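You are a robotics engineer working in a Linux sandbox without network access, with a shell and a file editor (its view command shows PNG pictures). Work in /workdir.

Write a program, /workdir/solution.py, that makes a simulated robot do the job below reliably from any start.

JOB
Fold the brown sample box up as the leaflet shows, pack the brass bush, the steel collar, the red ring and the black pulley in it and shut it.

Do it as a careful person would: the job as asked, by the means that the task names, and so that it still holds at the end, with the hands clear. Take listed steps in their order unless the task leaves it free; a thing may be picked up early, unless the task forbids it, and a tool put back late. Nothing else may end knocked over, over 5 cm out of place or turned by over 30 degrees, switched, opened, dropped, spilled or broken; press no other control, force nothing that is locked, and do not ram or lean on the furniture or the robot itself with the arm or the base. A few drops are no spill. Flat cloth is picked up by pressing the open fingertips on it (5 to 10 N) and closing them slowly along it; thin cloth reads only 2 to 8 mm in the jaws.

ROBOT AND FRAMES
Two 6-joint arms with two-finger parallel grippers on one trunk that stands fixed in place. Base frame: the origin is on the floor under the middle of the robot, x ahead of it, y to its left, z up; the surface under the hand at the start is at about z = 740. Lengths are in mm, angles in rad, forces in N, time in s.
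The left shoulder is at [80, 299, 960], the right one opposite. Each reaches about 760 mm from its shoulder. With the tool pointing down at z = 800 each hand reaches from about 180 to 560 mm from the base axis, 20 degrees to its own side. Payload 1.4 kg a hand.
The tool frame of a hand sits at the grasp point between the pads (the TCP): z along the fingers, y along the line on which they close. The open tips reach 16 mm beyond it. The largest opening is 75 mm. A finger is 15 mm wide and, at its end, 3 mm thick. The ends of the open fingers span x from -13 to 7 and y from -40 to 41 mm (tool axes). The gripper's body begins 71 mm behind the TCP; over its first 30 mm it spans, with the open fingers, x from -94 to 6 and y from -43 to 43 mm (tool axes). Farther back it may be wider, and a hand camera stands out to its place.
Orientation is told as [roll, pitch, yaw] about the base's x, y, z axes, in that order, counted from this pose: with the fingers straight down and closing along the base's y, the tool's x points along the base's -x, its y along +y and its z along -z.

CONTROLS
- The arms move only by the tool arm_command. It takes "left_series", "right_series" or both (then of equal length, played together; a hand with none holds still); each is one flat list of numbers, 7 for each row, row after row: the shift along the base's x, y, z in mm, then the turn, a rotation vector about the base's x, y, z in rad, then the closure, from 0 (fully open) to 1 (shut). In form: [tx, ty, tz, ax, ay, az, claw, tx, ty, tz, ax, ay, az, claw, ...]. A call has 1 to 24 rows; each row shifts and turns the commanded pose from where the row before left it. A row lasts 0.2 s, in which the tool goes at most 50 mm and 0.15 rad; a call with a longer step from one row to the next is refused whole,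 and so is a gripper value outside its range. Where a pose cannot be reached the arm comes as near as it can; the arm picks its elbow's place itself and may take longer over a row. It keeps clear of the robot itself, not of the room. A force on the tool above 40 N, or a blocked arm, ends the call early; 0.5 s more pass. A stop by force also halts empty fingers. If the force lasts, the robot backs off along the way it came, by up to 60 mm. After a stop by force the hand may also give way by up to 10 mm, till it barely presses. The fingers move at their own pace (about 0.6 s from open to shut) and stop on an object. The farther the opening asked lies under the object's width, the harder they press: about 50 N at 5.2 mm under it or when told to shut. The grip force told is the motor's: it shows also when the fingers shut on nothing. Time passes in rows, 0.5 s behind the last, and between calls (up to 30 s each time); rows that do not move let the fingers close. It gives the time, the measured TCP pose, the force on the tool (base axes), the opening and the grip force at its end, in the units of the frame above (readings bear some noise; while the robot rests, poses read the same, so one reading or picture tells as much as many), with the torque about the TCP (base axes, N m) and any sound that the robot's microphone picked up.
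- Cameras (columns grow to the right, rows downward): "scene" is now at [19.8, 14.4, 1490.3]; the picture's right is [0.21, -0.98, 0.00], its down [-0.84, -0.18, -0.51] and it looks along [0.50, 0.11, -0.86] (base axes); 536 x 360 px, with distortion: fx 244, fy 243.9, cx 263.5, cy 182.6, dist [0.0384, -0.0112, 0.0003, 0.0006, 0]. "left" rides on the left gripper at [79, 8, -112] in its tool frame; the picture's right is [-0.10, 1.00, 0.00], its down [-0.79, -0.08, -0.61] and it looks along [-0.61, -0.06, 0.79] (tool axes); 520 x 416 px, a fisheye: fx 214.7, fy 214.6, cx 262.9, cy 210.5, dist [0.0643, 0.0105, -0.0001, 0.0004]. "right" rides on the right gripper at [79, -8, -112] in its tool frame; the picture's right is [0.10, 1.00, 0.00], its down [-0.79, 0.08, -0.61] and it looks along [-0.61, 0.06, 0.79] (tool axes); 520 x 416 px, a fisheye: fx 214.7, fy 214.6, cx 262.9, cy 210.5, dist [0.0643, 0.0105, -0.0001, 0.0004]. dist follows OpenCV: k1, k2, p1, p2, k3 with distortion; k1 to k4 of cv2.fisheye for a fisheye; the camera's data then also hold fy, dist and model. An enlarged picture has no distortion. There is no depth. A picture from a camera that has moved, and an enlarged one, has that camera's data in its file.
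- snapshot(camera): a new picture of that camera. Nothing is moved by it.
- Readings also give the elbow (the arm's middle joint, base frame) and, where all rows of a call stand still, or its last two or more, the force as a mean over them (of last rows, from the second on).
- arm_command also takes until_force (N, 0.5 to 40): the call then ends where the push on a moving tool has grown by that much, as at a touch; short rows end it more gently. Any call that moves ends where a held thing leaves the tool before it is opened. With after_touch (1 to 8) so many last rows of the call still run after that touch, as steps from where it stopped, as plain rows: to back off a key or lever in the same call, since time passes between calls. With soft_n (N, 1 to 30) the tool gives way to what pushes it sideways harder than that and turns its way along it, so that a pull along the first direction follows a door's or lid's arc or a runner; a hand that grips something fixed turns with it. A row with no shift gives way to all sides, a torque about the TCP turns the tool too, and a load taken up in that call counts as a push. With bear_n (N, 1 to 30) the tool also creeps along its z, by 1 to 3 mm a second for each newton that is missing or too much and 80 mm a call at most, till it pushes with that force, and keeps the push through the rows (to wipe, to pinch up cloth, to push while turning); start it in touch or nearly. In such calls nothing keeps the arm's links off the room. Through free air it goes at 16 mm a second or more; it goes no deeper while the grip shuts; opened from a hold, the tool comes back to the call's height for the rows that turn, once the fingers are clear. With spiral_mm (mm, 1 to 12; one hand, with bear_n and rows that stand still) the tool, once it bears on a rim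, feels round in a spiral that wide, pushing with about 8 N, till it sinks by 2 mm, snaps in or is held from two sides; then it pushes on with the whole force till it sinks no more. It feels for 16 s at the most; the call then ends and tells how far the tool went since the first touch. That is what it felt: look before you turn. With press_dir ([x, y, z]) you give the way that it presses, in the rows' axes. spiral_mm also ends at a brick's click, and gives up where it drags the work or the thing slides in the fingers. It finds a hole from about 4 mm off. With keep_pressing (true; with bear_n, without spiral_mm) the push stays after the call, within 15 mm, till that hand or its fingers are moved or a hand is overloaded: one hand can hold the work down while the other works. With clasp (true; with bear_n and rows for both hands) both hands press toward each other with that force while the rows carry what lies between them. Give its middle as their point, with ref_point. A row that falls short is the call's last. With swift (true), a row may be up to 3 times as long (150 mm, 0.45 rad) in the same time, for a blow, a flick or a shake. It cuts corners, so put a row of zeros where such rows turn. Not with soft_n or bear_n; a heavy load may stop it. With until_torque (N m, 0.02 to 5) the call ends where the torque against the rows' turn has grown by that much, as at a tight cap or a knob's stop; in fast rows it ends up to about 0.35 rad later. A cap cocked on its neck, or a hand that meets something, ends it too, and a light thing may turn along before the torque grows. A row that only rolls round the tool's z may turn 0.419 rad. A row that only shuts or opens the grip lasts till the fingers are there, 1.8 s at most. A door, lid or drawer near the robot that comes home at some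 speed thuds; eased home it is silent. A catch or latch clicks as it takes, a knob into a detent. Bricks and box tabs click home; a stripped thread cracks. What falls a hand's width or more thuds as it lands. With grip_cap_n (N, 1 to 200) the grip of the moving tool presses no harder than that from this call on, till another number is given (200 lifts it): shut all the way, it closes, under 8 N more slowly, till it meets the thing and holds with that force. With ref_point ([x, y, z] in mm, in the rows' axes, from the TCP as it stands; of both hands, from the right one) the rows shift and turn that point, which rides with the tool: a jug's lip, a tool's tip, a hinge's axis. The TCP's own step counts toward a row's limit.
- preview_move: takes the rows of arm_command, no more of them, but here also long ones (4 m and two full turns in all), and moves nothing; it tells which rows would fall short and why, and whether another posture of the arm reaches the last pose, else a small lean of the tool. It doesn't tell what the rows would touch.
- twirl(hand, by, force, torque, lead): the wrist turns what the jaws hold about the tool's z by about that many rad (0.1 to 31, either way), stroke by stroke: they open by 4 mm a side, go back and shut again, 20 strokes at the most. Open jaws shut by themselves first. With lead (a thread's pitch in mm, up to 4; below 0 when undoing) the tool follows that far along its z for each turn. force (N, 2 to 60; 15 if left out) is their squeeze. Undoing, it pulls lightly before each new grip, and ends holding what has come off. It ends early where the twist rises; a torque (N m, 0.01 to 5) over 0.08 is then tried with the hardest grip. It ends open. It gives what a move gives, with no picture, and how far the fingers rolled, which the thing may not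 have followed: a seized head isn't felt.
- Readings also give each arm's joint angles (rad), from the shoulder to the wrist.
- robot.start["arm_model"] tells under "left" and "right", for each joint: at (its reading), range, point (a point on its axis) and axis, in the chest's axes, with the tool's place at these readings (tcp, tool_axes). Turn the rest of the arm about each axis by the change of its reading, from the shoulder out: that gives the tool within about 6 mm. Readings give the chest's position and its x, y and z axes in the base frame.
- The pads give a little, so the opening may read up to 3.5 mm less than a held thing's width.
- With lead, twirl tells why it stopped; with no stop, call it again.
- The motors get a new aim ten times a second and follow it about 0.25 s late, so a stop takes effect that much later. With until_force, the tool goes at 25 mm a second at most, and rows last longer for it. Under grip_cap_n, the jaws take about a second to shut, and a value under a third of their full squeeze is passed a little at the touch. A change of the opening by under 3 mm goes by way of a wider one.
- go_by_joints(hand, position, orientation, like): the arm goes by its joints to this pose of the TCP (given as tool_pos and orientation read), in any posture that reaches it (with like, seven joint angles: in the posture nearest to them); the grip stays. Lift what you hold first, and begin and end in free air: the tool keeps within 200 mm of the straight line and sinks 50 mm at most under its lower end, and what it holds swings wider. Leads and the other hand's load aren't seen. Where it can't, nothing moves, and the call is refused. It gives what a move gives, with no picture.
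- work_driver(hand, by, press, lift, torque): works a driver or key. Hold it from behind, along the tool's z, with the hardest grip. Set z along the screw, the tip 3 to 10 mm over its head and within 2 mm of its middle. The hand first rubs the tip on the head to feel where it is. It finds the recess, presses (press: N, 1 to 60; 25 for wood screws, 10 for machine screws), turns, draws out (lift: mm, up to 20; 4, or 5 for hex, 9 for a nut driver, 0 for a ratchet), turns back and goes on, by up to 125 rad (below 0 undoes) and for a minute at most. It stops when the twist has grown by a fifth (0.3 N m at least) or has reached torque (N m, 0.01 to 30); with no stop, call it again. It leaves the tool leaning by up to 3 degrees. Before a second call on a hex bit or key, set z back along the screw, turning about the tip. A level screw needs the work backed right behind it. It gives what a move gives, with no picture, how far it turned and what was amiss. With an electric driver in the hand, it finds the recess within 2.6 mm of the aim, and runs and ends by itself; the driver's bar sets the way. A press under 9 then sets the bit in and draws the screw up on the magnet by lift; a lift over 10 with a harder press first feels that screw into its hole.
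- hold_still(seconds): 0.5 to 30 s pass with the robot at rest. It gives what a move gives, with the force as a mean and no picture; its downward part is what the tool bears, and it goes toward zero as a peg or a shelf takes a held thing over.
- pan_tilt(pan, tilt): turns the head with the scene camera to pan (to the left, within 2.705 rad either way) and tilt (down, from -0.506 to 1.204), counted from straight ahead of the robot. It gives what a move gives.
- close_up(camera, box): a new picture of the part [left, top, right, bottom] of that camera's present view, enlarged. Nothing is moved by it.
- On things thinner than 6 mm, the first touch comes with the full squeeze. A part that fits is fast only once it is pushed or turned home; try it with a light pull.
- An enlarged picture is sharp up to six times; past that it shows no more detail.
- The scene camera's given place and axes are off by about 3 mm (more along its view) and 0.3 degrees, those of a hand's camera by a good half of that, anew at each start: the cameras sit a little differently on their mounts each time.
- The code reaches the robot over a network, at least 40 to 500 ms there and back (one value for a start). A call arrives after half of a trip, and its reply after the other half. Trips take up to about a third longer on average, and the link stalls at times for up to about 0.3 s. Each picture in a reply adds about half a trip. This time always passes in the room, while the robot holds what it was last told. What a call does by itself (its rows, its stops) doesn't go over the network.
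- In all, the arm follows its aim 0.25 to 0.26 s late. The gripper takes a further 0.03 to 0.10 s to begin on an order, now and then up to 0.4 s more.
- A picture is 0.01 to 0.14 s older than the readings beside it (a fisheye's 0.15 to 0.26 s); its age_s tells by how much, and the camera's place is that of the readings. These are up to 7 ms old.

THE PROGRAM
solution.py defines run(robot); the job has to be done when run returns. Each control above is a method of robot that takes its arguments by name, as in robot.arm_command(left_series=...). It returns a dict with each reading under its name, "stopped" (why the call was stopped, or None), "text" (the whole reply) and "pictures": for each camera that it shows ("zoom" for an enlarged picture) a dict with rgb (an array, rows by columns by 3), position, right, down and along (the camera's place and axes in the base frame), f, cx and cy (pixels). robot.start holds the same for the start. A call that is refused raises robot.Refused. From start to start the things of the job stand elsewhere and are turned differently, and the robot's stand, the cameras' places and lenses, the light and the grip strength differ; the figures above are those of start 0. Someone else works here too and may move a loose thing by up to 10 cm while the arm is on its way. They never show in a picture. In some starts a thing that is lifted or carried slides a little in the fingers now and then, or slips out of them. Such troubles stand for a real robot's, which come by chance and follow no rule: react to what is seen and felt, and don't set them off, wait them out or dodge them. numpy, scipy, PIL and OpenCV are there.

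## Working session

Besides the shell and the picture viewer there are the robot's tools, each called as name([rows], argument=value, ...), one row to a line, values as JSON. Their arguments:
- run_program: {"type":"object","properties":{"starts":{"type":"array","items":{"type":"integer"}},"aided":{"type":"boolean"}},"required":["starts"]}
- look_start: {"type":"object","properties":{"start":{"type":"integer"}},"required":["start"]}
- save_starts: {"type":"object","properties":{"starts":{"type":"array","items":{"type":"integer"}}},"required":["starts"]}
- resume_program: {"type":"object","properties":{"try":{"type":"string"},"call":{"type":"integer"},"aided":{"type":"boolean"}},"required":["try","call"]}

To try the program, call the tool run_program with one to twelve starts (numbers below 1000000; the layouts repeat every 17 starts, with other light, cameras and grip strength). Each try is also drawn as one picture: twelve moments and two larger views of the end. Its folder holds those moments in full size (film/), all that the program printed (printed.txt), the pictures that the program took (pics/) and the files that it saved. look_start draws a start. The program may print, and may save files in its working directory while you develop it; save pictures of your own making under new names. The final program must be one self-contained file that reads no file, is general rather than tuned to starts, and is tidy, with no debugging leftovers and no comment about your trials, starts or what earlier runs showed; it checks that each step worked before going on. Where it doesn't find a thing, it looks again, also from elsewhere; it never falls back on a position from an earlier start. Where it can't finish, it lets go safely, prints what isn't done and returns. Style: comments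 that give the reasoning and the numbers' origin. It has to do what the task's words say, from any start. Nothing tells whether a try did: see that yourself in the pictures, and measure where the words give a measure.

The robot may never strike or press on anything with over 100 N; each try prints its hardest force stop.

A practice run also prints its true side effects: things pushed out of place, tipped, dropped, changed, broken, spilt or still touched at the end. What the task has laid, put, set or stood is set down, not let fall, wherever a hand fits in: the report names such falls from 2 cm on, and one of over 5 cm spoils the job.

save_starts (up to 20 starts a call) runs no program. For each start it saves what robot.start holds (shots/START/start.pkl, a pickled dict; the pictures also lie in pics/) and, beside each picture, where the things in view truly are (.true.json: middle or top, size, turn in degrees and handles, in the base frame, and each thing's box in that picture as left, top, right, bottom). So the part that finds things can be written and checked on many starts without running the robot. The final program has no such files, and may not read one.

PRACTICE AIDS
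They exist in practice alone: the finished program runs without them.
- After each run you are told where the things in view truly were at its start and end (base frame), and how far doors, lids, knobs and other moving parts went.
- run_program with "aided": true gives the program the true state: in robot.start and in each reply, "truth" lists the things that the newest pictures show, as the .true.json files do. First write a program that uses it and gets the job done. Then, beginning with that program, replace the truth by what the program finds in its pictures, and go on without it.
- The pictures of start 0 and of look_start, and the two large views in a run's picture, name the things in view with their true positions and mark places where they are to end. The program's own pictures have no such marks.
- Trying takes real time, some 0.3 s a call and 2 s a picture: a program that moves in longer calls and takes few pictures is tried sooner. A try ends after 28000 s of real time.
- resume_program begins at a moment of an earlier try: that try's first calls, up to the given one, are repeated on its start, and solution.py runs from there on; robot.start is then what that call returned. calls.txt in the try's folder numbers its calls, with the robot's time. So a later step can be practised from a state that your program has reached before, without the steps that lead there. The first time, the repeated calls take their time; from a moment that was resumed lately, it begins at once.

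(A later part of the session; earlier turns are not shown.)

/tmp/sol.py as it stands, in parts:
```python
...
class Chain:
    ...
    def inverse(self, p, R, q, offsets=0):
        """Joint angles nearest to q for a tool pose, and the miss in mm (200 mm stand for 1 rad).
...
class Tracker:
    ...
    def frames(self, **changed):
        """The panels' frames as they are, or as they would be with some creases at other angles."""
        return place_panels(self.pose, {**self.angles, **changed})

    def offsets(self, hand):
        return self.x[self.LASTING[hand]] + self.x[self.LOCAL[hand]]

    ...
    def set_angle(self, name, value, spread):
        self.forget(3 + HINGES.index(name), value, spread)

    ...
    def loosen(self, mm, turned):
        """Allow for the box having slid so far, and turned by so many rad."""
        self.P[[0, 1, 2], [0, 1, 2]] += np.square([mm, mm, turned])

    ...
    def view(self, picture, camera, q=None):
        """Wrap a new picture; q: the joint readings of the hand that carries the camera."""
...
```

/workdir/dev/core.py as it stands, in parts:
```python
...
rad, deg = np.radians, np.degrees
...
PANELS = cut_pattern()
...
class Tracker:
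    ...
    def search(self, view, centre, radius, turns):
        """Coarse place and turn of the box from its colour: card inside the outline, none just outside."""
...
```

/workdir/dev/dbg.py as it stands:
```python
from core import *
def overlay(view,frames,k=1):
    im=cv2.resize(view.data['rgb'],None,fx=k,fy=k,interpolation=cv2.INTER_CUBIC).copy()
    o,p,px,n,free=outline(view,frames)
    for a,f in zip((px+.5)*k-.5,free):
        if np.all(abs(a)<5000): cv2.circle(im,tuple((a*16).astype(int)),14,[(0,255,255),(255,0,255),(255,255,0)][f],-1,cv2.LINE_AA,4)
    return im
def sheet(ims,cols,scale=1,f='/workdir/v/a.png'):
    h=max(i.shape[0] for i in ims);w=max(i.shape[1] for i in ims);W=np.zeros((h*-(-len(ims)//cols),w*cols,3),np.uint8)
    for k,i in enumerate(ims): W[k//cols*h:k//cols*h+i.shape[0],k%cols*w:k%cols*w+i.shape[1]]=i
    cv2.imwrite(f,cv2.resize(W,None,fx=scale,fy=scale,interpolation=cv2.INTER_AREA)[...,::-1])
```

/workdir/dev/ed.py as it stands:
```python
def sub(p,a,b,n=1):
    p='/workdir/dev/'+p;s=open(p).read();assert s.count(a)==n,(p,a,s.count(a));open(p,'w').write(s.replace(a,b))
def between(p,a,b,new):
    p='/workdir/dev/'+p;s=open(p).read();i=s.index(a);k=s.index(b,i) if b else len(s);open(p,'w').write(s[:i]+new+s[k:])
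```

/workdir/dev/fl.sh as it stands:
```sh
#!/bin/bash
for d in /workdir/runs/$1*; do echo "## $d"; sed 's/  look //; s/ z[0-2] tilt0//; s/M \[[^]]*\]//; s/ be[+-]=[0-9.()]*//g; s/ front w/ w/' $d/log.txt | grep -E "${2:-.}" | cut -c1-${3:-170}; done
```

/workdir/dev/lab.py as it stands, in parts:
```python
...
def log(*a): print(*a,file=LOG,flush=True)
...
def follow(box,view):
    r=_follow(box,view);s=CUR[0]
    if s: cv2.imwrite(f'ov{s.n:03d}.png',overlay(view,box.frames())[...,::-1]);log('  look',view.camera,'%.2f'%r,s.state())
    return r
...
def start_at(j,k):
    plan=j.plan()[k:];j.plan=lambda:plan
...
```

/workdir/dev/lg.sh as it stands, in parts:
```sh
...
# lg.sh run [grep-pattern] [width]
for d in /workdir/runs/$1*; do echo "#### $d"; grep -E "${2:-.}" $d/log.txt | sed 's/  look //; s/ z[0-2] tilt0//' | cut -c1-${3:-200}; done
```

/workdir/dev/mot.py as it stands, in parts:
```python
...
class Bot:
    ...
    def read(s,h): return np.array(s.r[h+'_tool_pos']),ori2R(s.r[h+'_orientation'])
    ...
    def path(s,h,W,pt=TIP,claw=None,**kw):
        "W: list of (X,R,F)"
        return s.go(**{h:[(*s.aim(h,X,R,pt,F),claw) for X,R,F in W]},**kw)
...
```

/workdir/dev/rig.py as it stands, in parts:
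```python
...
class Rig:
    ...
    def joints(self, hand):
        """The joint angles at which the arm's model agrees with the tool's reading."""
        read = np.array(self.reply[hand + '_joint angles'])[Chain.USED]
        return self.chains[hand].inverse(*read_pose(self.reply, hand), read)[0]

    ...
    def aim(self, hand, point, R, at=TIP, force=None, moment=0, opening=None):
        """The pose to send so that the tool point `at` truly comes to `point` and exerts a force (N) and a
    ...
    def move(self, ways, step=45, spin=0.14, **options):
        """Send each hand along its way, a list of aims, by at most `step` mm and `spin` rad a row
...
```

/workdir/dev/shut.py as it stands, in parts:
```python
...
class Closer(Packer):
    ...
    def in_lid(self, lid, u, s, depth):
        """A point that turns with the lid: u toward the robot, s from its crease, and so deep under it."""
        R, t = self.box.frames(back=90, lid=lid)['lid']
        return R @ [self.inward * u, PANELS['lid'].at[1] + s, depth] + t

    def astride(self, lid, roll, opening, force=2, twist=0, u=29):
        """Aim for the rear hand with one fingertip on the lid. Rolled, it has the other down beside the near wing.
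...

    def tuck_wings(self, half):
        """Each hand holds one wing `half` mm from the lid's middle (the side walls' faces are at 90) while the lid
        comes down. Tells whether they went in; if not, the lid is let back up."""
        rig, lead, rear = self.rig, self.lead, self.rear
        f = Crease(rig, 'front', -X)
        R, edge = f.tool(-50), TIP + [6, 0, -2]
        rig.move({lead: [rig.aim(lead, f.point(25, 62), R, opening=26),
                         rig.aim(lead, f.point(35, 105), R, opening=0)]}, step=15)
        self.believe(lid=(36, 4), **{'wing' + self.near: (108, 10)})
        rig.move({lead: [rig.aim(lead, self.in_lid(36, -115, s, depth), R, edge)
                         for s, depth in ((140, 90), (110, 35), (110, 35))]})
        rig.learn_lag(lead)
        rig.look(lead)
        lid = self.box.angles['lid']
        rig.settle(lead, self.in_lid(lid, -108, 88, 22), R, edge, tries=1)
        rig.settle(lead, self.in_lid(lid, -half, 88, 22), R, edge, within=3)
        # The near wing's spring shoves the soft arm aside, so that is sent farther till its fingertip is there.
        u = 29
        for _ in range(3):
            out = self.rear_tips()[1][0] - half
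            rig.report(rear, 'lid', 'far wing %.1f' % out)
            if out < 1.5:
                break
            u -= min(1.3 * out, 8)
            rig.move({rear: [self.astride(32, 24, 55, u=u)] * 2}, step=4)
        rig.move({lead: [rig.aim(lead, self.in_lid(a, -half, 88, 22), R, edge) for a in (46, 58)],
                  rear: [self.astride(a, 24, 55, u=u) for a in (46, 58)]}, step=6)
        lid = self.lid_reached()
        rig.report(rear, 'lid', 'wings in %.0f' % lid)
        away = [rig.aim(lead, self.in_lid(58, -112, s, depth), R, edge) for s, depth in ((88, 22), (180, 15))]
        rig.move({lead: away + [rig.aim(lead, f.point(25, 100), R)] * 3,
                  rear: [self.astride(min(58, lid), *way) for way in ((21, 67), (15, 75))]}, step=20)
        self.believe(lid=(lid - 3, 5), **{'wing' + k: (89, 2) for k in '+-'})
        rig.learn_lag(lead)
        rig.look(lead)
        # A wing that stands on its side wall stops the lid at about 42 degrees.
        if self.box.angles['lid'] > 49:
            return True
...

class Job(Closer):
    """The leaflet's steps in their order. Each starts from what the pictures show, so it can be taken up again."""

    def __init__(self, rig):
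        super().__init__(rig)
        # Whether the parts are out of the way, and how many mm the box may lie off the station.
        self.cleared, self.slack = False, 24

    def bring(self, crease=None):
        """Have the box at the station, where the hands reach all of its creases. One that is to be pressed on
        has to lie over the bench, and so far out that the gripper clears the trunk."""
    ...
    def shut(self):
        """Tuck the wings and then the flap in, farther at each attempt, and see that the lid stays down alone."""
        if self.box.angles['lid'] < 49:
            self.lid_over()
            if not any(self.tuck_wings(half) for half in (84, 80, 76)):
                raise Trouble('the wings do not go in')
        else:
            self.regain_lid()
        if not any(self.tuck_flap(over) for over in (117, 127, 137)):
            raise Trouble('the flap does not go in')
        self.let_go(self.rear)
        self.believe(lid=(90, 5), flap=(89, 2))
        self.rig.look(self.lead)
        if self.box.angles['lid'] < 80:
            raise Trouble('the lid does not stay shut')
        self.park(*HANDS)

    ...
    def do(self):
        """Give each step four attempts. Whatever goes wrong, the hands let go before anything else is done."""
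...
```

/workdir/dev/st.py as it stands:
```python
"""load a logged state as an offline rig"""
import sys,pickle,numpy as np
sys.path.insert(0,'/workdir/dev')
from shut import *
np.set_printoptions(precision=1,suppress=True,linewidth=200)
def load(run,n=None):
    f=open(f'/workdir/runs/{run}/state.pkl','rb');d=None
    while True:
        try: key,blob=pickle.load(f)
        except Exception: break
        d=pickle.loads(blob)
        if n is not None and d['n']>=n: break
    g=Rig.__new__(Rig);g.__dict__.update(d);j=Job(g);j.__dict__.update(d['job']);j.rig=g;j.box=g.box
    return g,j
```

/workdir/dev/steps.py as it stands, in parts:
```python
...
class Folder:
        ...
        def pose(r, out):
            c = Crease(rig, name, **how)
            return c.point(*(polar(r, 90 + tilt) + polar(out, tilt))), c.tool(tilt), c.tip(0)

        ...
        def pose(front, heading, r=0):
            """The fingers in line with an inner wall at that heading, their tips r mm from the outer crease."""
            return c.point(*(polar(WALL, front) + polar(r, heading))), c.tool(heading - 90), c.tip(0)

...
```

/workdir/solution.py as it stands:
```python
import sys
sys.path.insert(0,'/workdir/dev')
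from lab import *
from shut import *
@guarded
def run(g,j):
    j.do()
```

```bash
cd /workdir; cp dev/solution_100.py solution.py; for s in 260 345 351; do echo "## $s"; sed -n '/== shut/,$p' runs/101_start$s/log.txt | sed 's/  look //; s/ z[0-2] tilt0//' | sed -E 's/ (si|fe|be|fr|to|in)[a-z+-]*=[0-9-]+(\([0-9-]+\))?//g' | cut -c1-190; done
```

```text
## 260
  !! 645 == shut
left 1.00 #647 t1169 box 387,-8,359 (true 382,0,1) ba=25(26) fl=79(80) s+=89(89) w+=81(80) s-=89(89) w-=81(79)
right 1.00 #649 t1173 box 385,-8,359 (true 382,0,1) ba=25(26) fl=79(80) s+=89(89) w+=81(80) s-=89(89) w-=81(79)
    652 pinched front w8.8 g51 F [0.4 0.1 0.7] M [ 0.7 -0.7  0.6].8 s-=88.7.7.5.9 s+=88.7
left 0.90 #658 t1192 box 391,-14,0 (true 382,-3,1) ba=89(90) li=23(22) fl=80(80) s+=89(89) w+=81(80) s-=87(89) w-=80(79)
    659 astride lid w54.7 g0 F [-2.   1.8  1.2] M [ 0.3 -0.1 -0.1] s-=88.7.0 ba=90.5 s+=88.7 w-=82.5 fl=80.1 li=28.2
right 0.99 #664 t1204 box 387,-11,0 (true 384,-5,2) ba=89(90) li=34(32) fl=79(80) s+=91(89) w+=81(80) s-=87(89) w-=108(82)
    667 far wing -0.3 lid w54.6 g0 F [-1.9  1.7  1.2] M [ 0.1 -0.1 -0.3] s-=88.7.0 ba=90.5 s+=88.7.0 w-=81.9 fl=80.1 li=32.1 w+=96.3
    668 wings in 56 lid w54.5 g0 F [-2.2  2.9  2.9] M [-0.5 -1.1  0.6] s-=88.7.0 ba=90.5 s+=88.7.0 w-=86.4 fl=80.1 li=55.4 w+=101.5
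right 0.99 #670 t1214 box 386,-13,2 (true 383,-5,3) ba=90(90) li=57(56) fl=78(80) s+=91(89) w+=89(86) s-=89(89) w-=89(86)
right 1.00 #677 t1227 box 385,-13,2 (true 383,-5,4) ba=90(89) li=81(83) fl=92(94) s+=91(89) w+=89(87) s-=90(89) w-=89(87)
    680 pressed 91 lid w75.0 g0 F [0.6 0.9 8.8] M [ 0.3 -3.2  0.1] s-=89.5.8 ba=90.5 s+=89.5 w-=87.8 fl=88.2 li=92.1 w+=87.8
right 1.00 #682 t1236 box 384,-13,2 (true 383,-5,4) ba=91(90) li=86(92) fl=89(88) s+=91(90) w+=89(88) s-=92(90) w-=89(88)
END #683 t1241 box 384,-13,2 (true 383,-5,4) ba=91(90) li=86(92) fl=89(88) s+=91(90) w+=89(88) s-=92(90) w-=89(88)
## 345
  !! 627 == shut
left 1.00 #629 t1079 box 392,-8,0 (true 388,0,2) ba=23(25) fl=79(80) s+=90(89) w+=82(80) s-=89(89) w-=80(78)
right 1.00 #631 t1082 box 390,-7,0 (true 388,0,2) ba=23(26) fl=79(80) s+=90(89) w+=81(80) s-=89(89) w-=80(78)
    634 pinched front w8.8 g51 F [ 0.9 -0.8  2.1] M [0.3 0.5 0. ].6 s-=88.7.6.7.7 s+=88.7
left 0.85 #640 t1101 box 392,-8,1 (true 387,1,2) ba=89(90) li=23(23) fl=79(80) s+=90(89) w+=81(80) s-=89(89) w-=79(78)
    641 astride lid w55.2 g1 F [-0.7 -0.2  1.1] M [-0.2  0.1  0.5] s-=88.7.0 w-=80.2 ba=90.5 li=26.4 s+=88.7 fl=79.9 w+=79.7
right 0.99 #646 t1112 box 391,-5,1 (true 388,0,2) ba=90(90) li=33(32) fl=79(80) s+=90(89) w+=81(80) s-=89(89) w-=108(80)
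    649 far wing 4.7 lid w55.0 g1 F [-0.9  1.2  1.7] M [-0.3 -0.4  0.4] s-=88.7.0 w-=80.1 ba=90.5 li=31.7 s+=88.7 fl=79.9 w+=94.9.0
    650 far wing 3.3 lid w55.2 g0 F [-2.2  1.3  0.9] M [-0.5 -0.9  0. ] s-=88.7.0 w-=80.2 ba=90.5 li=32.3 s+=88.7 fl=79.9 w+=95.4.0
    651 far wing 2.8 lid w55.0 g0 F [-2.4  2.9  2.1] M [ 0.2 -0.8  0.3] s-=88.7.0 w-=80.2 ba=90.5 li=33.3 s+=88.7 fl=79.9 w+=96.0.0
    653 wings in 59 lid w55.0 g0 F [-5.2  4.6  3.1] M [-0.7 -1.2  1. ] s-=88.7.0 w-=88.3 ba=90.5 li=57.9 s+=88.7 fl=79.9 w+=90.8.0
right 0.99 #655 t1126 box 390,-8,2 (true 389,0,3) ba=90(90) li=58(57) fl=79(80) s+=90(89) w+=89(86) s-=90(89) w-=88(86)
right 1.00 #662 t1137 box 389,-7,2 (true 388,0,3) ba=90(89) li=79(80) fl=92(95) s+=90(89) w+=89(87) s-=90(89) w-=88(87)
    665 pressed 91 lid w74.9 g1 F [0.9 0.3 7.6] M [ 0.3 -2.7  0.2] s-=89.5.0 w-=87.8 ba=90.5 li=92.2 fl=88.2 w+=87.8
right 1.00 #667 t1146 box 388,-7,2 (true 388,0,3) ba=91(90) li=86(92) fl=89(88) s+=90(89) w+=89(88) s-=92(90) w-=88(88)
END #668 t1150 box 388,-7,2 (true 388,0,3) ba=91(90) li=86(92) fl=89(88) s+=90(89) w+=89(88) s-=92(90) w-=88(88)
## 351
  !! 653 == shut
left 1.00 #655 t1242 box 384,-7,359 (true 389,-7,359) ba=23(25) fl=76(79) s+=90(89) w+=82(79) s-=89(89) w-=81(79)
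right 1.00 #657 t1246 box 385,-8,359 (true 389,-7,359) ba=23(26) fl=76(79) s+=90(89) w+=81(79) s-=90(89) w-=81(79)
    660 pinched front w8.7 g55 F [ 0.3 -0.1 -0.2] M [ 1.3 -0.1  0.6] s-=88.7.6.7.1.4 s+=88.7
left 0.97 #666 t1266 box 383,-10,359 (true 389,-8,359) ba=90(91) li=25(25) fl=76(79) s+=90(89) w+=81(79) s-=90(89) w-=81(79)
    667 astride lid w55.2 g0 F [-1.5  3.   0.9] M [0.2 0.3 0.2] li=28.3 w-=87.4 fl=78.7 ba=90.6.0 s-=88.7 s+=88.7
right 0.99 #672 t1278 box 386,-7,359 (true 389,-8,359) ba=90(90) li=35(34) fl=77(79) s+=90(89) w+=81(79) s-=90(89) w-=108(86)
    675 far wing 6.0 lid w55.2 g1 F [-0.4  1.2  1.3] M [ 0.1 -0.2  0.4] li=34.4 w-=85.8 fl=78.7 ba=90.5.0 w+=92.7 s-=88.7.0 s+=88.7
    676 far wing 4.5 lid w55.2 g0 F [-2.7  0.6  1.8] M [-0.6 -0.6  0.1] li=36.2 w-=85.0 fl=78.7 ba=90.5.0 w+=93.3 s-=88.7.0 s+=88.7
    677 far wing 3.4 lid w55.2 g0 F [-3.2  1.1  0.6] M [-0.2  0.1  0.2] li=37.3 w-=84.8 fl=78.7 ba=90.5.0 w+=94.3 s-=88.7.0 s+=88.7
    679 wings in 63 lid w55.2 g0 F [-3.4  3.   2.2] M [-0.1 -0.3  0.5] li=62.5 w-=87.3 fl=78.6 ba=90.6.0 w+=87.6 s-=88.7 s+=88.7
right 1.00 #681 t1294 box 390,-8,1 (true 395,-10,2) ba=91(90) li=60(60) fl=77(79) s+=90(89) w+=89(87) s-=89(89) w-=89(87)
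right 1.00 #688 t1307 box 390,-8,1 (true 395,-10,2) ba=91(90) li=79(80) fl=92(96) s+=90(89) w+=89(87) s-=90(89) w-=89(87)
    691 pressed 92 lid w75.0 g0 F [-0.6  1.6  9.7] M [ 0.2 -3.6  0.7] li=92.2 w-=87.8 fl=88.2 ba=90.5.0 w+=87.8 s-=89.5 s+=89.5
right 1.00 #693 t1317 box 390,-8,2 (true 395,-10,2) ba=91(90) li=87(92) fl=89(88) s+=90(90) w+=89(88) s-=92(90) w-=89(88)
END #694 t1322 box 390,-8,2 (true 395,-10,2) ba=91(90) li=87(92) fl=89(88) s+=90(90) w+=89(88) s-=92(90) w-=89(88)
```

```bash
cd /workdir; grep -n "^class Tracker" -A235 dev/core.py | grep -vE '^\d*-\s*$' | cut -c1-130 | sed -n 1,240p
```

```text
284:class Tracker:
285-    """Kalman filter over the box (place, turn, 14 creases) and the errors of both arms and the head camera.
286-
287-    An arm's error is a set of joint offsets: a lasting part, and a part that holds near the last look only
288-    (play and sag change with the posture). So a look from a hand gives that hand's place relative to the box.
289-    """
290-    POSE, ANGLES, HEAD = slice(0, 3), slice(3, 17), slice(17, 23)
291-    LASTING = {'left': slice(23, 29), 'right': slice(29, 35)}
292-    LOCAL = {'left': slice(35, 41), 'right': slice(41, 47)}
293-    LOCAL_SPREAD = np.array([.005, .005, .008, .015, .015, .015])   # rad; the wrist's joints are the softest
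294-
295-    def __init__(self, chains):
296-        self.chains = chains
297-        self.x = np.zeros(47)
298-        # The job sheet's figures: head camera 3 mm and 0.3 degrees, hands 2 to 6 degrees in all.
299-        self.P = np.diag(np.r_[20, 20, .1, [.3] * 14, [3] * 3, [.005] * 3, [.02, .03, .03, .05, .03, .03] * 2,
300-                               self.LOCAL_SPREAD, self.LOCAL_SPREAD] ** 2)
301-        self.casts = {}
302-
303-    @property
304-    def pose(self):
305-        return self.x[self.POSE]
306-
307-    @property
308-    def angles(self):
309-        return dict(zip(HINGES, self.x[self.ANGLES]))
310-
311-    def frames(self, **changed):
312-        """The panels' frames as they are, or as they would be with some creases at other angles."""
313-        return place_panels(self.pose, {**self.angles, **changed})
314-
315-    def offsets(self, hand):
316-        return self.x[self.LASTING[hand]] + self.x[self.LOCAL[hand]]
317-
318-    def forget(self, index, value, spread):
319-        """Replace what is known of some states, after the hands have changed them."""
320-        self.x[index] = value
321-        self.P[index, :] = self.P[:, index] = 0
322-        self.P[index, index] = np.square(spread)
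323-
324-    def set_angle(self, name, value, spread):
325-        self.forget(3 + HINGES.index(name), value, spread)
326-
327-    def spread(self, name):
328-        i = 3 + HINGES.index(name)
329-        return np.sqrt(self.P[i, i])
330-
331-    def loosen(self, mm, turned):
332-        """Allow for the box having slid so far, and turned by so many rad."""
333-        self.P[[0, 1, 2], [0, 1, 2]] += np.square([mm, mm, turned])
334-
335-    def feel(self, hand, slopes, error):
336-        """Take in a touch, good to 1.5 mm, that finds a hand `error` mm off along a direction with these slopes
337-        in its joints."""
338-        row = np.zeros(len(self.x))
339-        row[self.LASTING[hand]] = row[self.LOCAL[hand]] = slopes
340-        gain = self.P @ row / (row @ self.P @ row + 1.5 ** 2)
341-        self.x, self.P = self.x + gain * error, self.P - np.outer(gain, row @ self.P)
342-
343-    def view(self, picture, camera, q=None):
344-        """Wrap a new picture; q: the joint readings of the hand that carries the camera."""
345-        view = View(picture, self.casts.get(camera))
346-        self.casts[camera] = view.cast
347-        view.camera, view.q, view.given = camera, q, (view.eye, view.R)
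348-        if camera in HANDS:
349-            self.forget(np.r_[self.LOCAL[camera]], 0, self.LOCAL_SPREAD)
350-        self.correct(view)
351-        return view
352-
353-    def correct(self, view):
354-        """Move a picture's camera from where the readings put it to where it is now thought to have been."""
355-        eye, R = view.given
356-        if view.camera in HANDS:
357-            chain = self.chains[view.camera]
358-            p0, R0 = chain.forward(view.q)[:2]
359-            p1, R1, view.points, view.axes = chain.forward(view.q + self.offsets(view.camera))
360-            view.eye, view.R = p1 + R1 @ R0.T @ (eye - p0), R1 @ R0.T @ R
361-        else:
362-            view.eye, view.R = eye + self.x[self.HEAD][:3], from_vector(self.x[self.HEAD][3:]) @ R
363-
364-    def jacobian(self, view, frames, owner, pts, px, normal):
365-        """How far each outline point moves along its image normal for a unit change of each state."""
366-        g = np.stack([((view.project(pts + 0.1 * e) - px) * normal).sum(1) / 0.1 for e in np.eye(3)], 1)
367-
368-        def swing(point, axis):
369-            return (np.cross(axis, pts - point) * g).sum(1)
370-
371-        J = np.zeros((len(pts), len(self.x)))
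372-        J[:, :2], J[:, 2] = g[:, :2], swing(frames['floor'][1], Z)
373-        for i, name in enumerate(HINGES):
374-            R, t = frames[name]
375-            carried = np.array([name in ancestry(other) for other in PANELS])[owner]
376-            J[:, 3 + i] = carried * rad(swing(R @ PANELS[name].at + t, R @ PANELS[name].axis))
377-        if view.camera in HANDS:
378-            J[:, self.LASTING[view.camera]] = J[:, self.LOCAL[view.camera]] = np.stack(
379-                [-swing(p, a) for p, a in zip(view.points, view.axes)], 1)
380-        else:
381-            J[:, self.HEAD] = -np.c_[g, np.stack([swing(view.eye, e) for e in np.eye(3)], 1)]
382-        return J
383-
384-    def fit(self, view, reaches=(24, 16, 10, 6, 4, 3, 2)):
385-        """Pull the model onto the edges in the picture, seeking them within ever fewer pixels.
386-        Returns the share and the number of edge points met."""
387-        x0, weight0 = self.x.copy(), np.linalg.inv(self.P)
388-        for reach in reaches:
389-            self.correct(view)
390-            frames = self.frames()
391-            owner, pts, px, normal, kind = outline(view, frames)
392-            if len(pts) < 10:
393-                self.x = x0
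394-                return 0, 0
395-            offsets, strength = edge_strength(view, px, normal, kind, reach)
396-            best = (strength * np.exp(-(offsets / (1.5 * reach)) ** 2)).argmax(1).clip(2, len(offsets) - 3)
397-            near = np.take_along_axis(strength, best[:, None] + np.arange(-2, 3), 1)
398-            peak = (near - near[:, 2:3] / 2).clip(0)
399-            error = offsets[best] + 0.5 * (peak @ np.arange(-2, 3)) / (peak.sum(1) + 1e-9)
400-            # Card on card is a faint cue that creases and shadows mimic: trust it only close up, and less.
401-            trust = (near[:, 2] > 0.15) * np.choose(kind, [1, 0.3 * (reach <= 6), 0.6 * (reach <= 10)])
402-            J = self.jacobian(view, frames, owner, pts, px, normal)
403-            sigma, step = max(reach / 3, 0.8), np.zeros(len(x0))
404-            for _ in range(6):
405-                # Neighbouring points share their errors, so four of them count as one.
406-                w = trust / (1 + ((error - J @ step) / (1.5 * sigma)) ** 2) ** 2 / sigma ** 2 / 4
407-                information = J.T @ (J * w[:, None]) + weight0
408-                step = np.linalg.solve(information, J.T @ (w * error) - weight0 @ (self.x - x0))
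409-            self.x = self.x + step
410-        self.P = np.linalg.inv(information)
411-        self.correct(view)
412-        met = (trust > 0) & (abs(error - J @ step) < 1.5)
413-        # A point that should be card but shows bench, or the other way round, speaks against the fit.
414-        with np.errstate(invalid='ignore'):
415-            tint = view.sample(view.tint, px[:, None] + np.array([-4, 4])[None, :, None] * normal[:, None])
416-            wrong = (kind != SLOT) & (tint[:, 0] < -0.15) | (kind == FREE) & (tint[:, 1] > 0.2)
417-        return met.sum() / max(1, met.sum() + (wrong & ~met).sum()), int((met & (kind != ON_CARD)).sum())
418-
419-    def follow(self, view):
420-        """Fit a picture; where that goes badly, try again with more doubt about the creases and the place.
421-        A fit that stays bad is not believed. Returns the share of the outline that was met."""
422-        x0, P0, best = self.x, self.P, (0, self.x, self.P)
423-        # The widest search covers the 10 cm by which someone else may have moved the box.
424-        for doubt, radius in ((0, 0), (1, 0), (1, 48), (1, 132)):
425-            self.x, self.P = x0.copy(), P0.copy()
426-            self.loosen(12 * doubt, 0.06 * doubt)
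427-            for i, (name, angle) in enumerate(self.angles.items(), 3):
428-                if doubt and self.spread(name) > 3:
429-                    self.set_angle(name, angle, 25)
430-                elif angle > 5:
431-                    # A folded crease creeps, and a neighbour's fold may have pushed it.
432-                    self.P[i, i] += (6 if doubt else 1) ** 2
433-            if radius:
434-                self.correct(view)
435-                self.search(view, self.pose[:2], radius, self.pose[2] + rad(np.arange(-4, 5) * radius / 22))
436-            share, count = self.fit(view)
437-            if count > 30 and share > best[0] + 0.02:
438-                best = share, self.x, self.P
439-            if best[0] > 0.93:
440-                break
441-        self.x, self.P = best[1:] if best[0] > RECOGNISED else (x0, P0)
442-        self.correct(view)
443-        return best[0]
444-
445-    def choose(self, views, guesses):
446-        """Of several guesses at some creases' angles, go on with the one that fits the pictures best."""
447-        x0, P0, outcomes = self.x, self.P, []
448-        for guess in guesses:
449-            self.x, self.P = x0.copy(), P0.copy()
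450-            for name, angle in guess.items():
451-                self.set_angle(name, angle, 8)
452-            outcomes.append((sum(self.follow(view) for view in views), self.x, self.P))
453-        _, self.x, self.P = max(outcomes, key=lambda outcome: outcome[0])
454-
455-    def search(self, view, centre, radius, turns):
456-        """Coarse place and turn of the box from its colour: card inside the outline, none just outside."""
457-        frames = place_panels((0, 0, 0), self.angles)
458-        inner = np.concatenate([PANELS[n].face @ R.T + t for n, (R, t) in frames.items()])[::4]
459-        outer = np.concatenate([(PANELS[n].rim + 12 * PANELS[n].rim_normal) @ R.T + t
460-                                for n, (R, t) in frames.items()])
461-        evidence = np.clip(view.tint / 0.2, -1, 1)
462-        best = (-np.inf, None)
463-        # First on a grid of 12 mm, then on one of 4 mm round the best place.
464-        for pitch, spin in ((12, turns), (4, rad([-4, -2, 0, 2, 4]))):
465-            shifts = np.mgrid[-radius:radius + 1:pitch, -radius:radius + 1:pitch, :1].reshape(3, -1).T + [*centre, 0]
466-            for yaw in spin + (0 if best[1] is None else best[1][2]):
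467-                R = turn(Z, yaw)
468-                rim = outer[np.isinf(card_depth(frames, (view.eye - [*centre, 0]) @ R, outer))][::2]
469-                seen = [np.nan_to_num(view.sample(evidence, view.project(p @ R.T + shifts[:, None])))
470-                        for p in (inner, rim)]
471-                score = seen[0].mean(1) - seen[1].mean(1)
472-                if score.max() > best[0]:
473-                    best = score.max(), np.r_[shifts[score.argmax(), :2], yaw]
474-            centre, radius = best[1][:2], 12
475-        self.forget(np.arange(3), best[1], [8, 8, 0.04])
476-
477-
478-# ---------------------------------------------------------------- the parts
479-
480-# Radius and height of the widest face that shows from above (the bush's is its foot flange), height of the
481-# fingertips that hold it (on that flange), and its width there. Measured on enlarged pictures.
482-PARTS = {'brass bush': (21, 3, 3, 28), 'steel collar': (20, 17, 0, 40),
483-         'red ring': (23, 18, 0, 46), 'black pulley': (24, 18, 0, 48)}
484-ROUND = np.array([turn(Z, a) @ X for a in np.arange(20) * np.pi / 10])
485-
486-
487-def likeness(view, name, places, within, without):
488-    """How well the picture shows a part standing at each place: its colour so many mm within its rim and the
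489-    ground's so many without. Gives the share of the rim where both hold, and the mean step in colour there.
490-    Places above the bench's top are on card."""
491-    radius, height = PARTS[name][:2]
492-
493-    def colours(r, up):
494-        px = view.project(places[:, None] + r * ROUND + up * Z)
495-        return np.nan_to_num([view.sample(plane, px) for plane in (view.tint, view.yellow, view.shade)])
496-
497-    # The ground is sampled at the foot on the camera's side, and over the top (19 mm) on the other.
498-    tint, yellow, shade = colours(radius - within, height)
499-    beyond = colours(radius + without, 19 * ((places - view.eye) @ ROUND.T > 0)[..., None])
500-    brighter = shade - beyond[2]
501-    # Glare may wash the bench's green out; close up, where little else can mimic a part, less of it will do.
502-    close = view.pixel(places)[:, None] < 1.3
503-    card, bench = (beyond[0] > 0.17) & (beyond[0] < 0.5), beyond[0] < np.where(close, -0.11, -0.16)
504-    # A part on the bench may stand close beside the blank; between the two colours lies a blurred seam.
505-    ground = np.where(places[:, 2:] > TABLE + 1, card, np.maximum(bench, 0.7 * card))
506-    # Each limit lies about midway between the part's colour and that of the card.
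507-    if name == 'brass bush':
508-        colour = (yellow > 0.36) & (tint > 0.3)
509-    elif name == 'red ring':
510-        colour = (tint > 0.5) & (yellow < 0.3)
511-    else:
512-        # Steel and the pulley's glossy top both mirror the room. From afar the one is light and the other dark;
513-        # close up the surer sign is the collar's wide bore, where the pulley has a plain face.
514-        change = abs(colours(radius - 6, height) - colours(8.5, height))
515-        plain = ((change[0] < 0.08) & (change[2] < 0.2)).mean(1, keepdims=True)
516-        solid, bored = close & (plain > 0.6), close & (plain < 0.4)
517-        colour = ((abs(tint) < 0.17) & (bored | ~solid & (brighter > -0.3)) if name == 'steel collar'
518-                  else (tint < 0.12) & (solid & (tint > -0.1) | ~bored & (brighter < -0.25)))
519-    step = np.linalg.norm([tint - beyond[0], yellow - beyond[1], 0.4 * brighter], axis=0)grep: warning: stray \ before d
```

```bash
cd /workdir; cat > /tmp/rep.py <<'E'
import sys,json,glob
sys.path.insert(0,'/workdir/dev')
from st import *
from PIL import Image
from dbg import overlay
g,j=load('101_start260',645);box=g.box
P='/workdir/runs/100_start260/pics/'
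CAM={'left':([79,8,-112],[[-.10,1,0],[-.79,-.08,-.61],[-.61,-.06,.79]]),'right':([79,-8,-112],[[.10,1,0],[-.79,.08,-.61],[-.61,.06,.79]])}
def pic(n):
    d=json.load(open(P+n+'.json'));d['rgb']=np.array(Image.open(P+n+'.png').convert('RGB'));cam=n.split('_')[1];q=None
    if cam!='scene':
        at,ax=CAM[cam];A=Rotation.from_matrix(np.array(ax,float).T).as_matrix();C=Rotation.from_matrix(np.array([d[k] for k in('right','down','along')]).T).as_matrix()
        R=C@A.T;p=np.array(d['position'])-R@at;q,miss=g.chains[cam].inverse(p,R,g.joints(cam))
        if miss>1: q,miss=g.chains[cam].inverse(p,R,np.r_[g.joints(cam)[:5],0])
    return box.view(d,cam,q),q
for n,b in [('706_left',dict(back=25,lid=1)),('708_right',{}),('717_left',dict(back=90,lid=25)),('723_right',dict(lid=34)),('731_right',dict(lid=45)),('735_right',dict(lid=34)),('752_scene',dict(back=47,lid=22)),('756_left',{}),('758_right',{}),('763_left',dict()),('769_left',dict(back=90,lid=25)),('775_right',dict(lid=34)),('784_right',dict(lid=45)),('795_scene',dict(back=47,lid=22)),('801_right',{}),('806_left',{}),('812_left',dict(back=90,lid=25)),('818_right',dict(lid=34)),('826_right',dict(lid=45))]:
    for k,a in b.items(): box.set_angle(k,a,8)
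    for k in '+-': box.set_angle('wing'+k,80,8);box.set_angle('side'+k,89,2)
    box.loosen(10,.05)
    v,q=pic(n);s=box.follow(v);A=box.angles
    cv2.imwrite(f'/workdir/v/r{n}.png',overlay(v,box.frames())[...,::-1])
    print(n,'%.2f'%s,box.pose[:2],'%.1f'%deg(box.pose[2]),' '.join(f'{k}={A[k]:.0f}' for k in('back','lid','wing+','wing-','flap','side+','side-')),q is not None and np.round(q,2).tolist())
print(g.chains['right'].range.tolist(),g.box.offsets('right').round(3).tolist())
E
python3 /tmp/rep.py
```

```text
706_left 1.00 [386.9  -9.5] 359.2 back=26 lid=-2 wing+=79 wing-=80 flap=79 side+=89 side-=89 [0.07, 0.38, 1.45, 1.33, 1.14, -0.0]
708_right 1.00 [382.6  -6.9] 359.3 back=27 lid=-2 wing+=80 wing-=81 flap=79 side+=89 side-=90 [0.55, 0.7, 1.45, 0.97, 1.57, 0.56]
717_left 0.86 [389.9 -12. ] 359.8 back=89 lid=25 wing+=80 wing-=80 flap=79 side+=89 side-=90 [0.72, -0.03, 2.51, -0.16, 1.23, -0.59]
723_right 0.99 [384.9  -8.5] 359.7 back=90 lid=33 wing+=80 wing-=80 flap=79 side+=90 side-=89 [0.3, 1.0, 1.04, 0.79, 0.74, 0.41]
731_right 1.00 [391.7 -35.1] 368.2 back=90 lid=41 wing+=80 wing-=76 flap=79 side+=89 side-=89 [0.16, 0.56, 1.91, 0.53, 0.72, 0.22]
735_right 0.99 [390.4 -33.8] 368.7 back=90 lid=31 wing+=80 wing-=80 flap=79 side+=90 side-=89 [0.28, 1.22, 0.61, 1.17, 0.72, 0.18]
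752_scene 1.00 [431.3 -25.7] 358.9 back=45 lid=21 wing+=80 wing-=79 flap=78 side+=89 side-=88 False
756_left 0.99 [431.8 -21. ] 358.0 back=45 lid=20 wing+=80 wing-=82 flap=78 side+=89 side-=90 [0.12, 0.59, 1.17, 1.4, 1.15, 0.03]
758_right 0.95 [428.  -22.7] 358.5 back=44 lid=21 wing+=80 wing-=81 flap=79 side+=89 side-=89 [0.48, 0.81, 1.25, 1.09, 1.57, 0.48]
763_left 0.93 [401.   -4.6] 359.4 back=44 lid=21 wing+=80 wing-=81 flap=79 side+=89 side-=89 [0.12, 0.59, 1.17, 1.4, 1.15, 0.03]
769_left 0.89 [399.9  -6.1] 360.0 back=78 lid=41 wing+=78 wing-=80 flap=79 side+=89 side-=86 [0.65, -0.0, 2.45, -0.08, 1.14, -0.65]
775_right 0.80 [399.9  -6.1] 360.0 back=78 lid=34 wing+=80 wing-=80 flap=79 side+=89 side-=89 [0.31, 1.13, 0.78, 0.93, 0.74, 0.39]
784_right 1.00 [415.1 -32.9] 373.6 back=80 lid=53 wing+=82 wing-=78 flap=79 side+=89 side-=88 [0.18, 0.62, 1.79, 0.57, 0.71, 0.2]
795_scene 1.00 [439.4 -21.6] 360.7 back=41 lid=20 wing+=78 wing-=79 flap=79 side+=89 side-=89 False
801_right 0.95 [435.9 -18.7] 360.1 back=41 lid=20 wing+=78 wing-=81 flap=79 side+=89 side-=89 [0.48, 0.86, 1.14, 1.11, 1.58, 0.47]
806_left 0.92 [402.6  -4.5] 360.3 back=41 lid=20 wing+=80 wing-=80 flap=80 side+=89 side-=89 [0.1, 0.62, 1.11, 1.43, 1.14, 0.04]
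812_left 0.93 [395.6  -3.4] 361.9 back=77 lid=42 wing+=78 wing-=81 flap=80 side+=89 side-=85 [0.7, -0.05, 2.5, -0.12, 1.2, -0.6]
818_right 0.86 [387.7  -0.8] 360.3 back=76 lid=37 wing+=82 wing-=80 flap=82 side+=91 side-=89 [0.32, 1.02, 1.0, 0.79, 0.75, 0.43]
826_right 1.00 [397.  -27.7] 370.0 back=83 lid=49 wing+=82 wing-=76 flap=79 side+=89 side-=89 [0.2, 0.56, 1.9, 0.5, 0.72, 0.26]
[[-2.58309, 3.01942], [-1.53589, 2.05949], [0.03491, 3.05433], [-1.53589, 1.53589], [0.03491, 3.10669], [-2.05949, 2.05949]] [-0.025, 0.006, -0.004, 0.01, -0.009, -0.004]
```

```bash
cd /workdir; cat > /tmp/stat.py <<'E'
import glob,re
for f in sorted(glob.glob('/workdir/runs/09[0-9]_*/log.txt')+glob.glob('/workdir/runs/10[0-9]_*/log.txt')):
    t=open(f).read()
    if '== shut' not in t: continue
    t=t[t.index('== shut'):];L=t.split('\n');near='-' if int(f.split('start')[1].split('/')[0])%17 in(5,11) else '+';far='+' if near=='-' else '-'
    o=[];last=None;outs=[]
    def w(l,k):
        m=re.search(r'w\%s=(\d+\.\d)'%k,l);return m and m[1]
    boxes=[re.search(r'true (\S+)',l)[1] for l in L if 'true' in l]
    for l in L:
        if 'far wing' in l: last=l;outs.append(l.split()[3])
        if 'wings in' in l:
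            o.append(f"out {'>'.join(outs):16s} near {w(last,near)} far {w(last,far)} -> {l.split()[3]} near {w(l,near)} far {w(l,far)}");outs=[]
    print(f[14:26],near,' || '.join(o),'|',boxes[1],boxes[3],boxes[4])
E
python3 /tmp/stat.py; python3 - <<'E'
import sys;sys.path.insert(0,'/workdir/dev')
from shut import *
for n in('lid','wing+','side+','flap'): print(n,PANELS[n].at,PANELS[n].width,np.round(getattr(PANELS[n],'corners',0),1) if hasattr(PANELS[n],'corners') else list(PANELS[n].__dict__))
E
grep -n "wing" dev/core.py
```

```text
090_start120 + out 9.0>6.6>3.0      near 81.5 far 108.3 -> 60 near 86.5 far 115.7 | 389,6,181 389,4,181 400,8,176
090_start124 - out 3.9>2.4>2.3      near 83.3 far 94.7 -> 61 near 86.7 far 89.1 | 384,-2,1 385,-1,2 386,-1,3
090_start128 + out 5.9>3.7>2.6      near 88.3 far 96.5 -> 60 near 91.2 far 99.3 | 381,7,182 381,8,181 389,14,179
090_start134 + out 4.8>3.1>2.5      near 88.2 far 93.7 -> 64 near 87.3 far 86.7 | 391,12,182 392,12,182 395,16,181
090_start141 - out 4.6>3.0>2.5      near 81.7 far 97.5 -> 59 near 86.8 far 88.7 | 384,-2,1 384,-4,1 387,-5,2
090_start142 + out 7.2>4.2>1.9      near 84.8 far 105.8 -> 60 near 86.5 far 111.7 | 385,14,183 386,13,183 393,18,176
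090_start151 + out 7.2>4.9>2.2      near 84.3 far 100.8 -> 58 near 87.8 far 113.6 | 383,13,184 383,13,183 393,18,179
091_start140 + out 5.5>3.0>1.1      near 82.5 far 109.8 -> 58 near 86.4 far 112.7 | 381,9,181 381,9,181 387,13,175
091_start143 + out 5.9>3.8>3.2      near 83.4 far 96.3 -> 59 near 87.6 far 103.9 | 392,8,180 392,8,180 398,14,177
091_start144 + out 6.1>4.1>2.4      near 83.2 far 90.8 -> 62 near 88.8 far 87.3 | 383,3,180 384,1,180 387,2,179
091_start145 + out 7.9>5.9>3.0      near 87.8 far 100.7 -> 60 near 91.5 far 118.2 | 381,8,183 381,6,183 390,14,179
091_start146 + out 10.8>6.5>4.9     near 79.6 far 96.8 -> 60 near 87.6 far 106.5 | 397,7,181 397,6,180 405,9,176
091_start147 - out 4.8>3.4>2.1      near 81.5 far 95.3 -> 62 near 86.9 far 88.2 | 390,-9,358 390,-12,359 394,-15,1
091_start148 + out 6.8>4.7>2.6      near 81.5 far 97.1 -> 59 near 87.3 far 105.0 | 393,6,181 393,6,180 399,8,176
091_start149 + out 4.7>3.2>2.8      near 84.3 far 96.9 -> 62 near 86.7 far 87.7 | 382,5,181 383,6,181 387,9,179
091_start150 + out 7.0>4.7>3.8      near 80.4 far 93.1 -> 62 near 86.9 far 86.7 | 400,3,180 400,2,179 404,3,179
091_start152 + out 7.4>5.1>3.0      near 82.6 far 99.9 -> 59 near 87.0 far 115.2 | 384,8,183 384,9,182 394,16,177
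091_start153 + out 6.0>3.8>2.8      near 89.2 far 92.2 -> 61 near 93.9 far 88.0 | 399,3,179 400,2,179 406,4,177
092_start130 - out 4.7>2.6>1.6      near 84.4 far 90.4 -> 61 near 89.5 far 87.8 | 393,-2,0 393,-2,0 396,-4,1
094_start144 + out 6.4>4.4>3.3      near 81.2 far 92.5 -> 60 near 89.5 far 88.6 | 389,2,180 388,1,178 391,2,178
094_start213 + out 9.4>7.2>3.2      near 81.4 far 100.1 -> 60 near 87.7 far 116.0 | 387,10,182 387,9,182 397,15,177
094_start215 - out 6.2>3.9>2.2      near 83.2 far 100.6 -> 59 near 90.1 far 111.2 | 389,-8,0 390,-9,1 396,-12,3
094_start216 + out 6.5>4.2>1.5      near 78.5 far 105.0 -> 58 near 86.4 far 110.4 | 393,3,178 393,4,178 399,9,174
094_start217 + out 6.4>4.5>3.2      near 82.3 far 94.7 -> 62 near 88.5 far 87.0 | 391,6,179 391,6,178 393,8,178
094_start218 + out 7.2>4.9>3.1      near 85.0 far 92.6 -> 62 near 91.7 far 88.1 | 398,1,180 398,-1,179 405,3,178
094_start219 + out 8.4>6.3>2.2      near 80.5 far 109.0 -> 59 near 88.3 far 113.6 | 388,10,182 388,12,182 395,16,176
094_start220 + out 7.5>4.6>3.3      near 82.9 far 96.6 -> 59 near 88.0 far 97.4 | 389,7,182 389,6,181 398,10,177
097_start230 + out 7.3>4.4>2.9      near 85.5 far 90.6 -> 64 near 92.3 far 87.8 | 380,11,181 381,11,181 387,16,180
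097_start233 + out 3.5>2.0>1.4      near 85.8 far 96.9 -> 62 near 87.4 far 86.7 | 394,6,180 394,5,179 396,6,178
097_start234 + out 4.4>2.5>2.1      near 89.3 far 91.1 -> 62 near 90.5 far 88.0 | 382,9,179 382,9,179 386,10,177
097_start235 + out 6.7>4.3>3.8      near 84.8 far 92.5 -> 64 near 87.2 far 87.4 | 399,-1,181 399,0,180 405,5,179
097_start236 + out 5.6>4.0>2.7      near 87.5 far 99.7 -> 60 near 90.2 far 105.2 | 387,11,183 387,11,183 395,15,179
097_start237 + out 7.5>5.0>2.3      near 82.7 far 106.2 -> 56 near 87.5 far 112.0 | 389,9,181 389,11,180 399,19,176
097_start238 + out 5.6>3.9>3.3      near 83.5 far 97.4 -> 58 near 86.5 far 111.1 | 396,1,181 396,0,181 403,3,177
097_start239 + out 7.2>5.2>1.7      near 85.6 far 103.5 -> 58 near 90.5 far 113.9 | 386,5,181 386,6,181 395,10,176
097_start240 + out 8.2>6.5>3.1      near 83.4 far 102.7 -> 58 near 90.7 far 115.1 | 392,13,181 392,14,181 403,19,176
097_start241 + out 5.7>3.6>2.1      near 88.9 far 102.1 -> 59 near 91.9 far 115.9 | 389,7,182 389,7,182 398,14,177
097_start242 + out 3.1>1.7>1.3      near 86.7 far 101.4 -> 59 near 87.1 far 105.8 | 383,9,181 383,9,181 387,14,176
097_start243 - out 7.4>4.8>2.9      near 77.9 far 93.3 -> 62 near 86.7 far 87.6 | 381,-6,0 382,-7,1 387,-9,2
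099_start244 + out 2.5>1.2          near 91.5 far 99.0 -> 61 near 90.7 far 88.6 | 389,13,183 390,10,183 391,12,182
101_start260 - out -0.3             near 81.9 far 96.3 -> 56 near 86.4 far 101.5 | 382,0,1 384,-5,2 383,-5,3
101_start345 - out 4.7>3.3>2.8      near 80.2 far 96.0 -> 59 near 88.3 far 90.8 | 388,0,2 388,0,2 389,0,3
101_start351 - out 6.0>4.5>3.4      near 84.8 far 94.3 -> 63 near 87.3 far 87.6 | 389,-7,359 389,-8,359 395,-10,2
101_start362 - out 5.7>3.8>2.6      near 82.8 far 93.2 -> 62 near 89.2 far 88.2 | 384,-3,2 384,-3,3 388,-4,4
lid [  0. 125.   0.] 143.0 ['parent', 'at', 'out', 'axis', 'poly', 'width', 'rim', 'rim_normal', 'in_slot', 'face']
wing+ [ 87.5 210.    0. ] 39.5 ['parent', 'at', 'out', 'axis', 'poly', 'width', 'rim', 'rim_normal', 'in_slot', 'face']
side+ [91.5  0.   0. ] 48.0 ['parent', 'at', 'out', 'axis', 'poly', 'width', 'rim', 'rim_normal', 'in_slot', 'face']
flap [  0. 268.   0.] 39.0 ['parent', 'at', 'out', 'axis', 'poly', 'width', 'rim', 'rim_normal', 'in_slot', 'face']
101:        p['wing' + k] = Panel('lid', (s * 87.5, 210), (s, 0), side(
368:        def swing(point, axis):
372:        J[:, :2], J[:, 2] = g[:, :2], swing(frames['floor'][1], Z)
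376:            J[:, 3 + i] = carried * rad(swing(R @ PANELS[name].at + t, R @ PANELS[name].axis))
379:                [-swing(p, a) for p, a in zip(view.points, view.axes)], 1)
381:            J[:, self.HEAD] = -np.c_[g, np.stack([swing(view.eye, e) for e in np.eye(3)], 1)]
```

```bash
cd /workdir; cp dev/shut.py dev/shut_100.bak; cat > /tmp/e.py <<'E'
from ed import *
f='shut.py'
sub(f,'''    def tuck_wings(self, half):
        """Each hand holds one wing `half` mm from the lid's middle (the side walls' faces are at 90) while the lid
        comes down. Tells whether they went in; if not, the lid is let back up."""''','''    def tuck_wings(self, half, jaws):
        """Each hand holds one wing `half` mm from the lid's middle (the side walls' faces are at 90) while the lid
        comes down. Tells whether they went in; if not, the lid is let back up."""''')
sub(f,'''        u = 29
        for _ in range(3):''','''        u = 29
        rig.move({rear: [self.astride(32, 24, jaws)] * 2}, step=4)
        for _ in range(3):''')
sub(f,"[self.astride(32, 24, 55, u=u)] * 2","[self.astride(32, 24, jaws, u=u)] * 2")
sub(f,"[self.astride(a, 24, 55, u=u) for a in (46, 58)]","[self.astride(a, 24, jaws, u=u) for a in (46, 58)]")
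sub(f,"away = [rig.aim(lead, self.in_lid(58, -112, s, depth), R, edge) for s, depth in ((88, 22), (180, 15))]","away = [rig.aim(lead, self.in_lid(58, *place), R, edge) for place in ((-110, 88, 22), (-94, 180, 15))]")
sub(f,"self.tuck_wings(half) for half in (84, 80, 76))","self.tuck_wings(*how) for how in self.TUCKS)")
sub(f,"class Job(Closer):\n","class Job(Closer):\n    TUCKS = ((84, 49), (81, 45), (78, 41))\n")
E
cd dev; PYTHONPATH=.:$PYTHONPATH python3 /tmp/e.py; cd ..; cat > dev/drv_shut.py <<'E'
import sys
sys.path.insert(0,'/workdir/dev')
from lab import *
from shut import *
@guarded
def run(g,j):
    start_at(j,7)
    j.do()
E
cp dev/drv_shut.py solution.py; cat > dev/sl.sh <<'E'
#!/bin/bash
# log of the shut step
for d in /workdir/runs/$1*; do echo "#### $d"; sed -n '/== shut/,$p' $d/log.txt | sed 's/  look //; s/ z[0-2] tilt0//' | sed -E 's/ (si|fe|be|fr|to|in|s)[a-z+-]*=[0-9.-]+(\([0-9-]+\))?//g; s/ M \[[^]]*\]//' | cut -c1-${2:-170}; done
E
chmod +x dev/sl.sh; grep -n "== shut" runs/101_start*/log.txt runs/097_start{243,237,240,233}/log.txt runs/094_start216/log.txt runs/091_start146/log.txt
```

```text
runs/101_start260/log.txt:277:  !! 645 == shut
runs/101_start345/log.txt:258:  !! 627 == shut
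runs/101_start351/log.txt:276:  !! 653 == shut
runs/101_start362/log.txt:244:  !! 608 == shut
runs/097_start243/log.txt:273:  !! 635 == shut
runs/097_start237/log.txt:249:  !! 601 == shut
runs/097_start240/log.txt:255:  !! 611 == shut
runs/097_start233/log.txt:287:  !! 672 == shut
runs/094_start216/log.txt:254:  !! 606 == shut
runs/091_start146/log.txt:328:  !! 682 == shut
```

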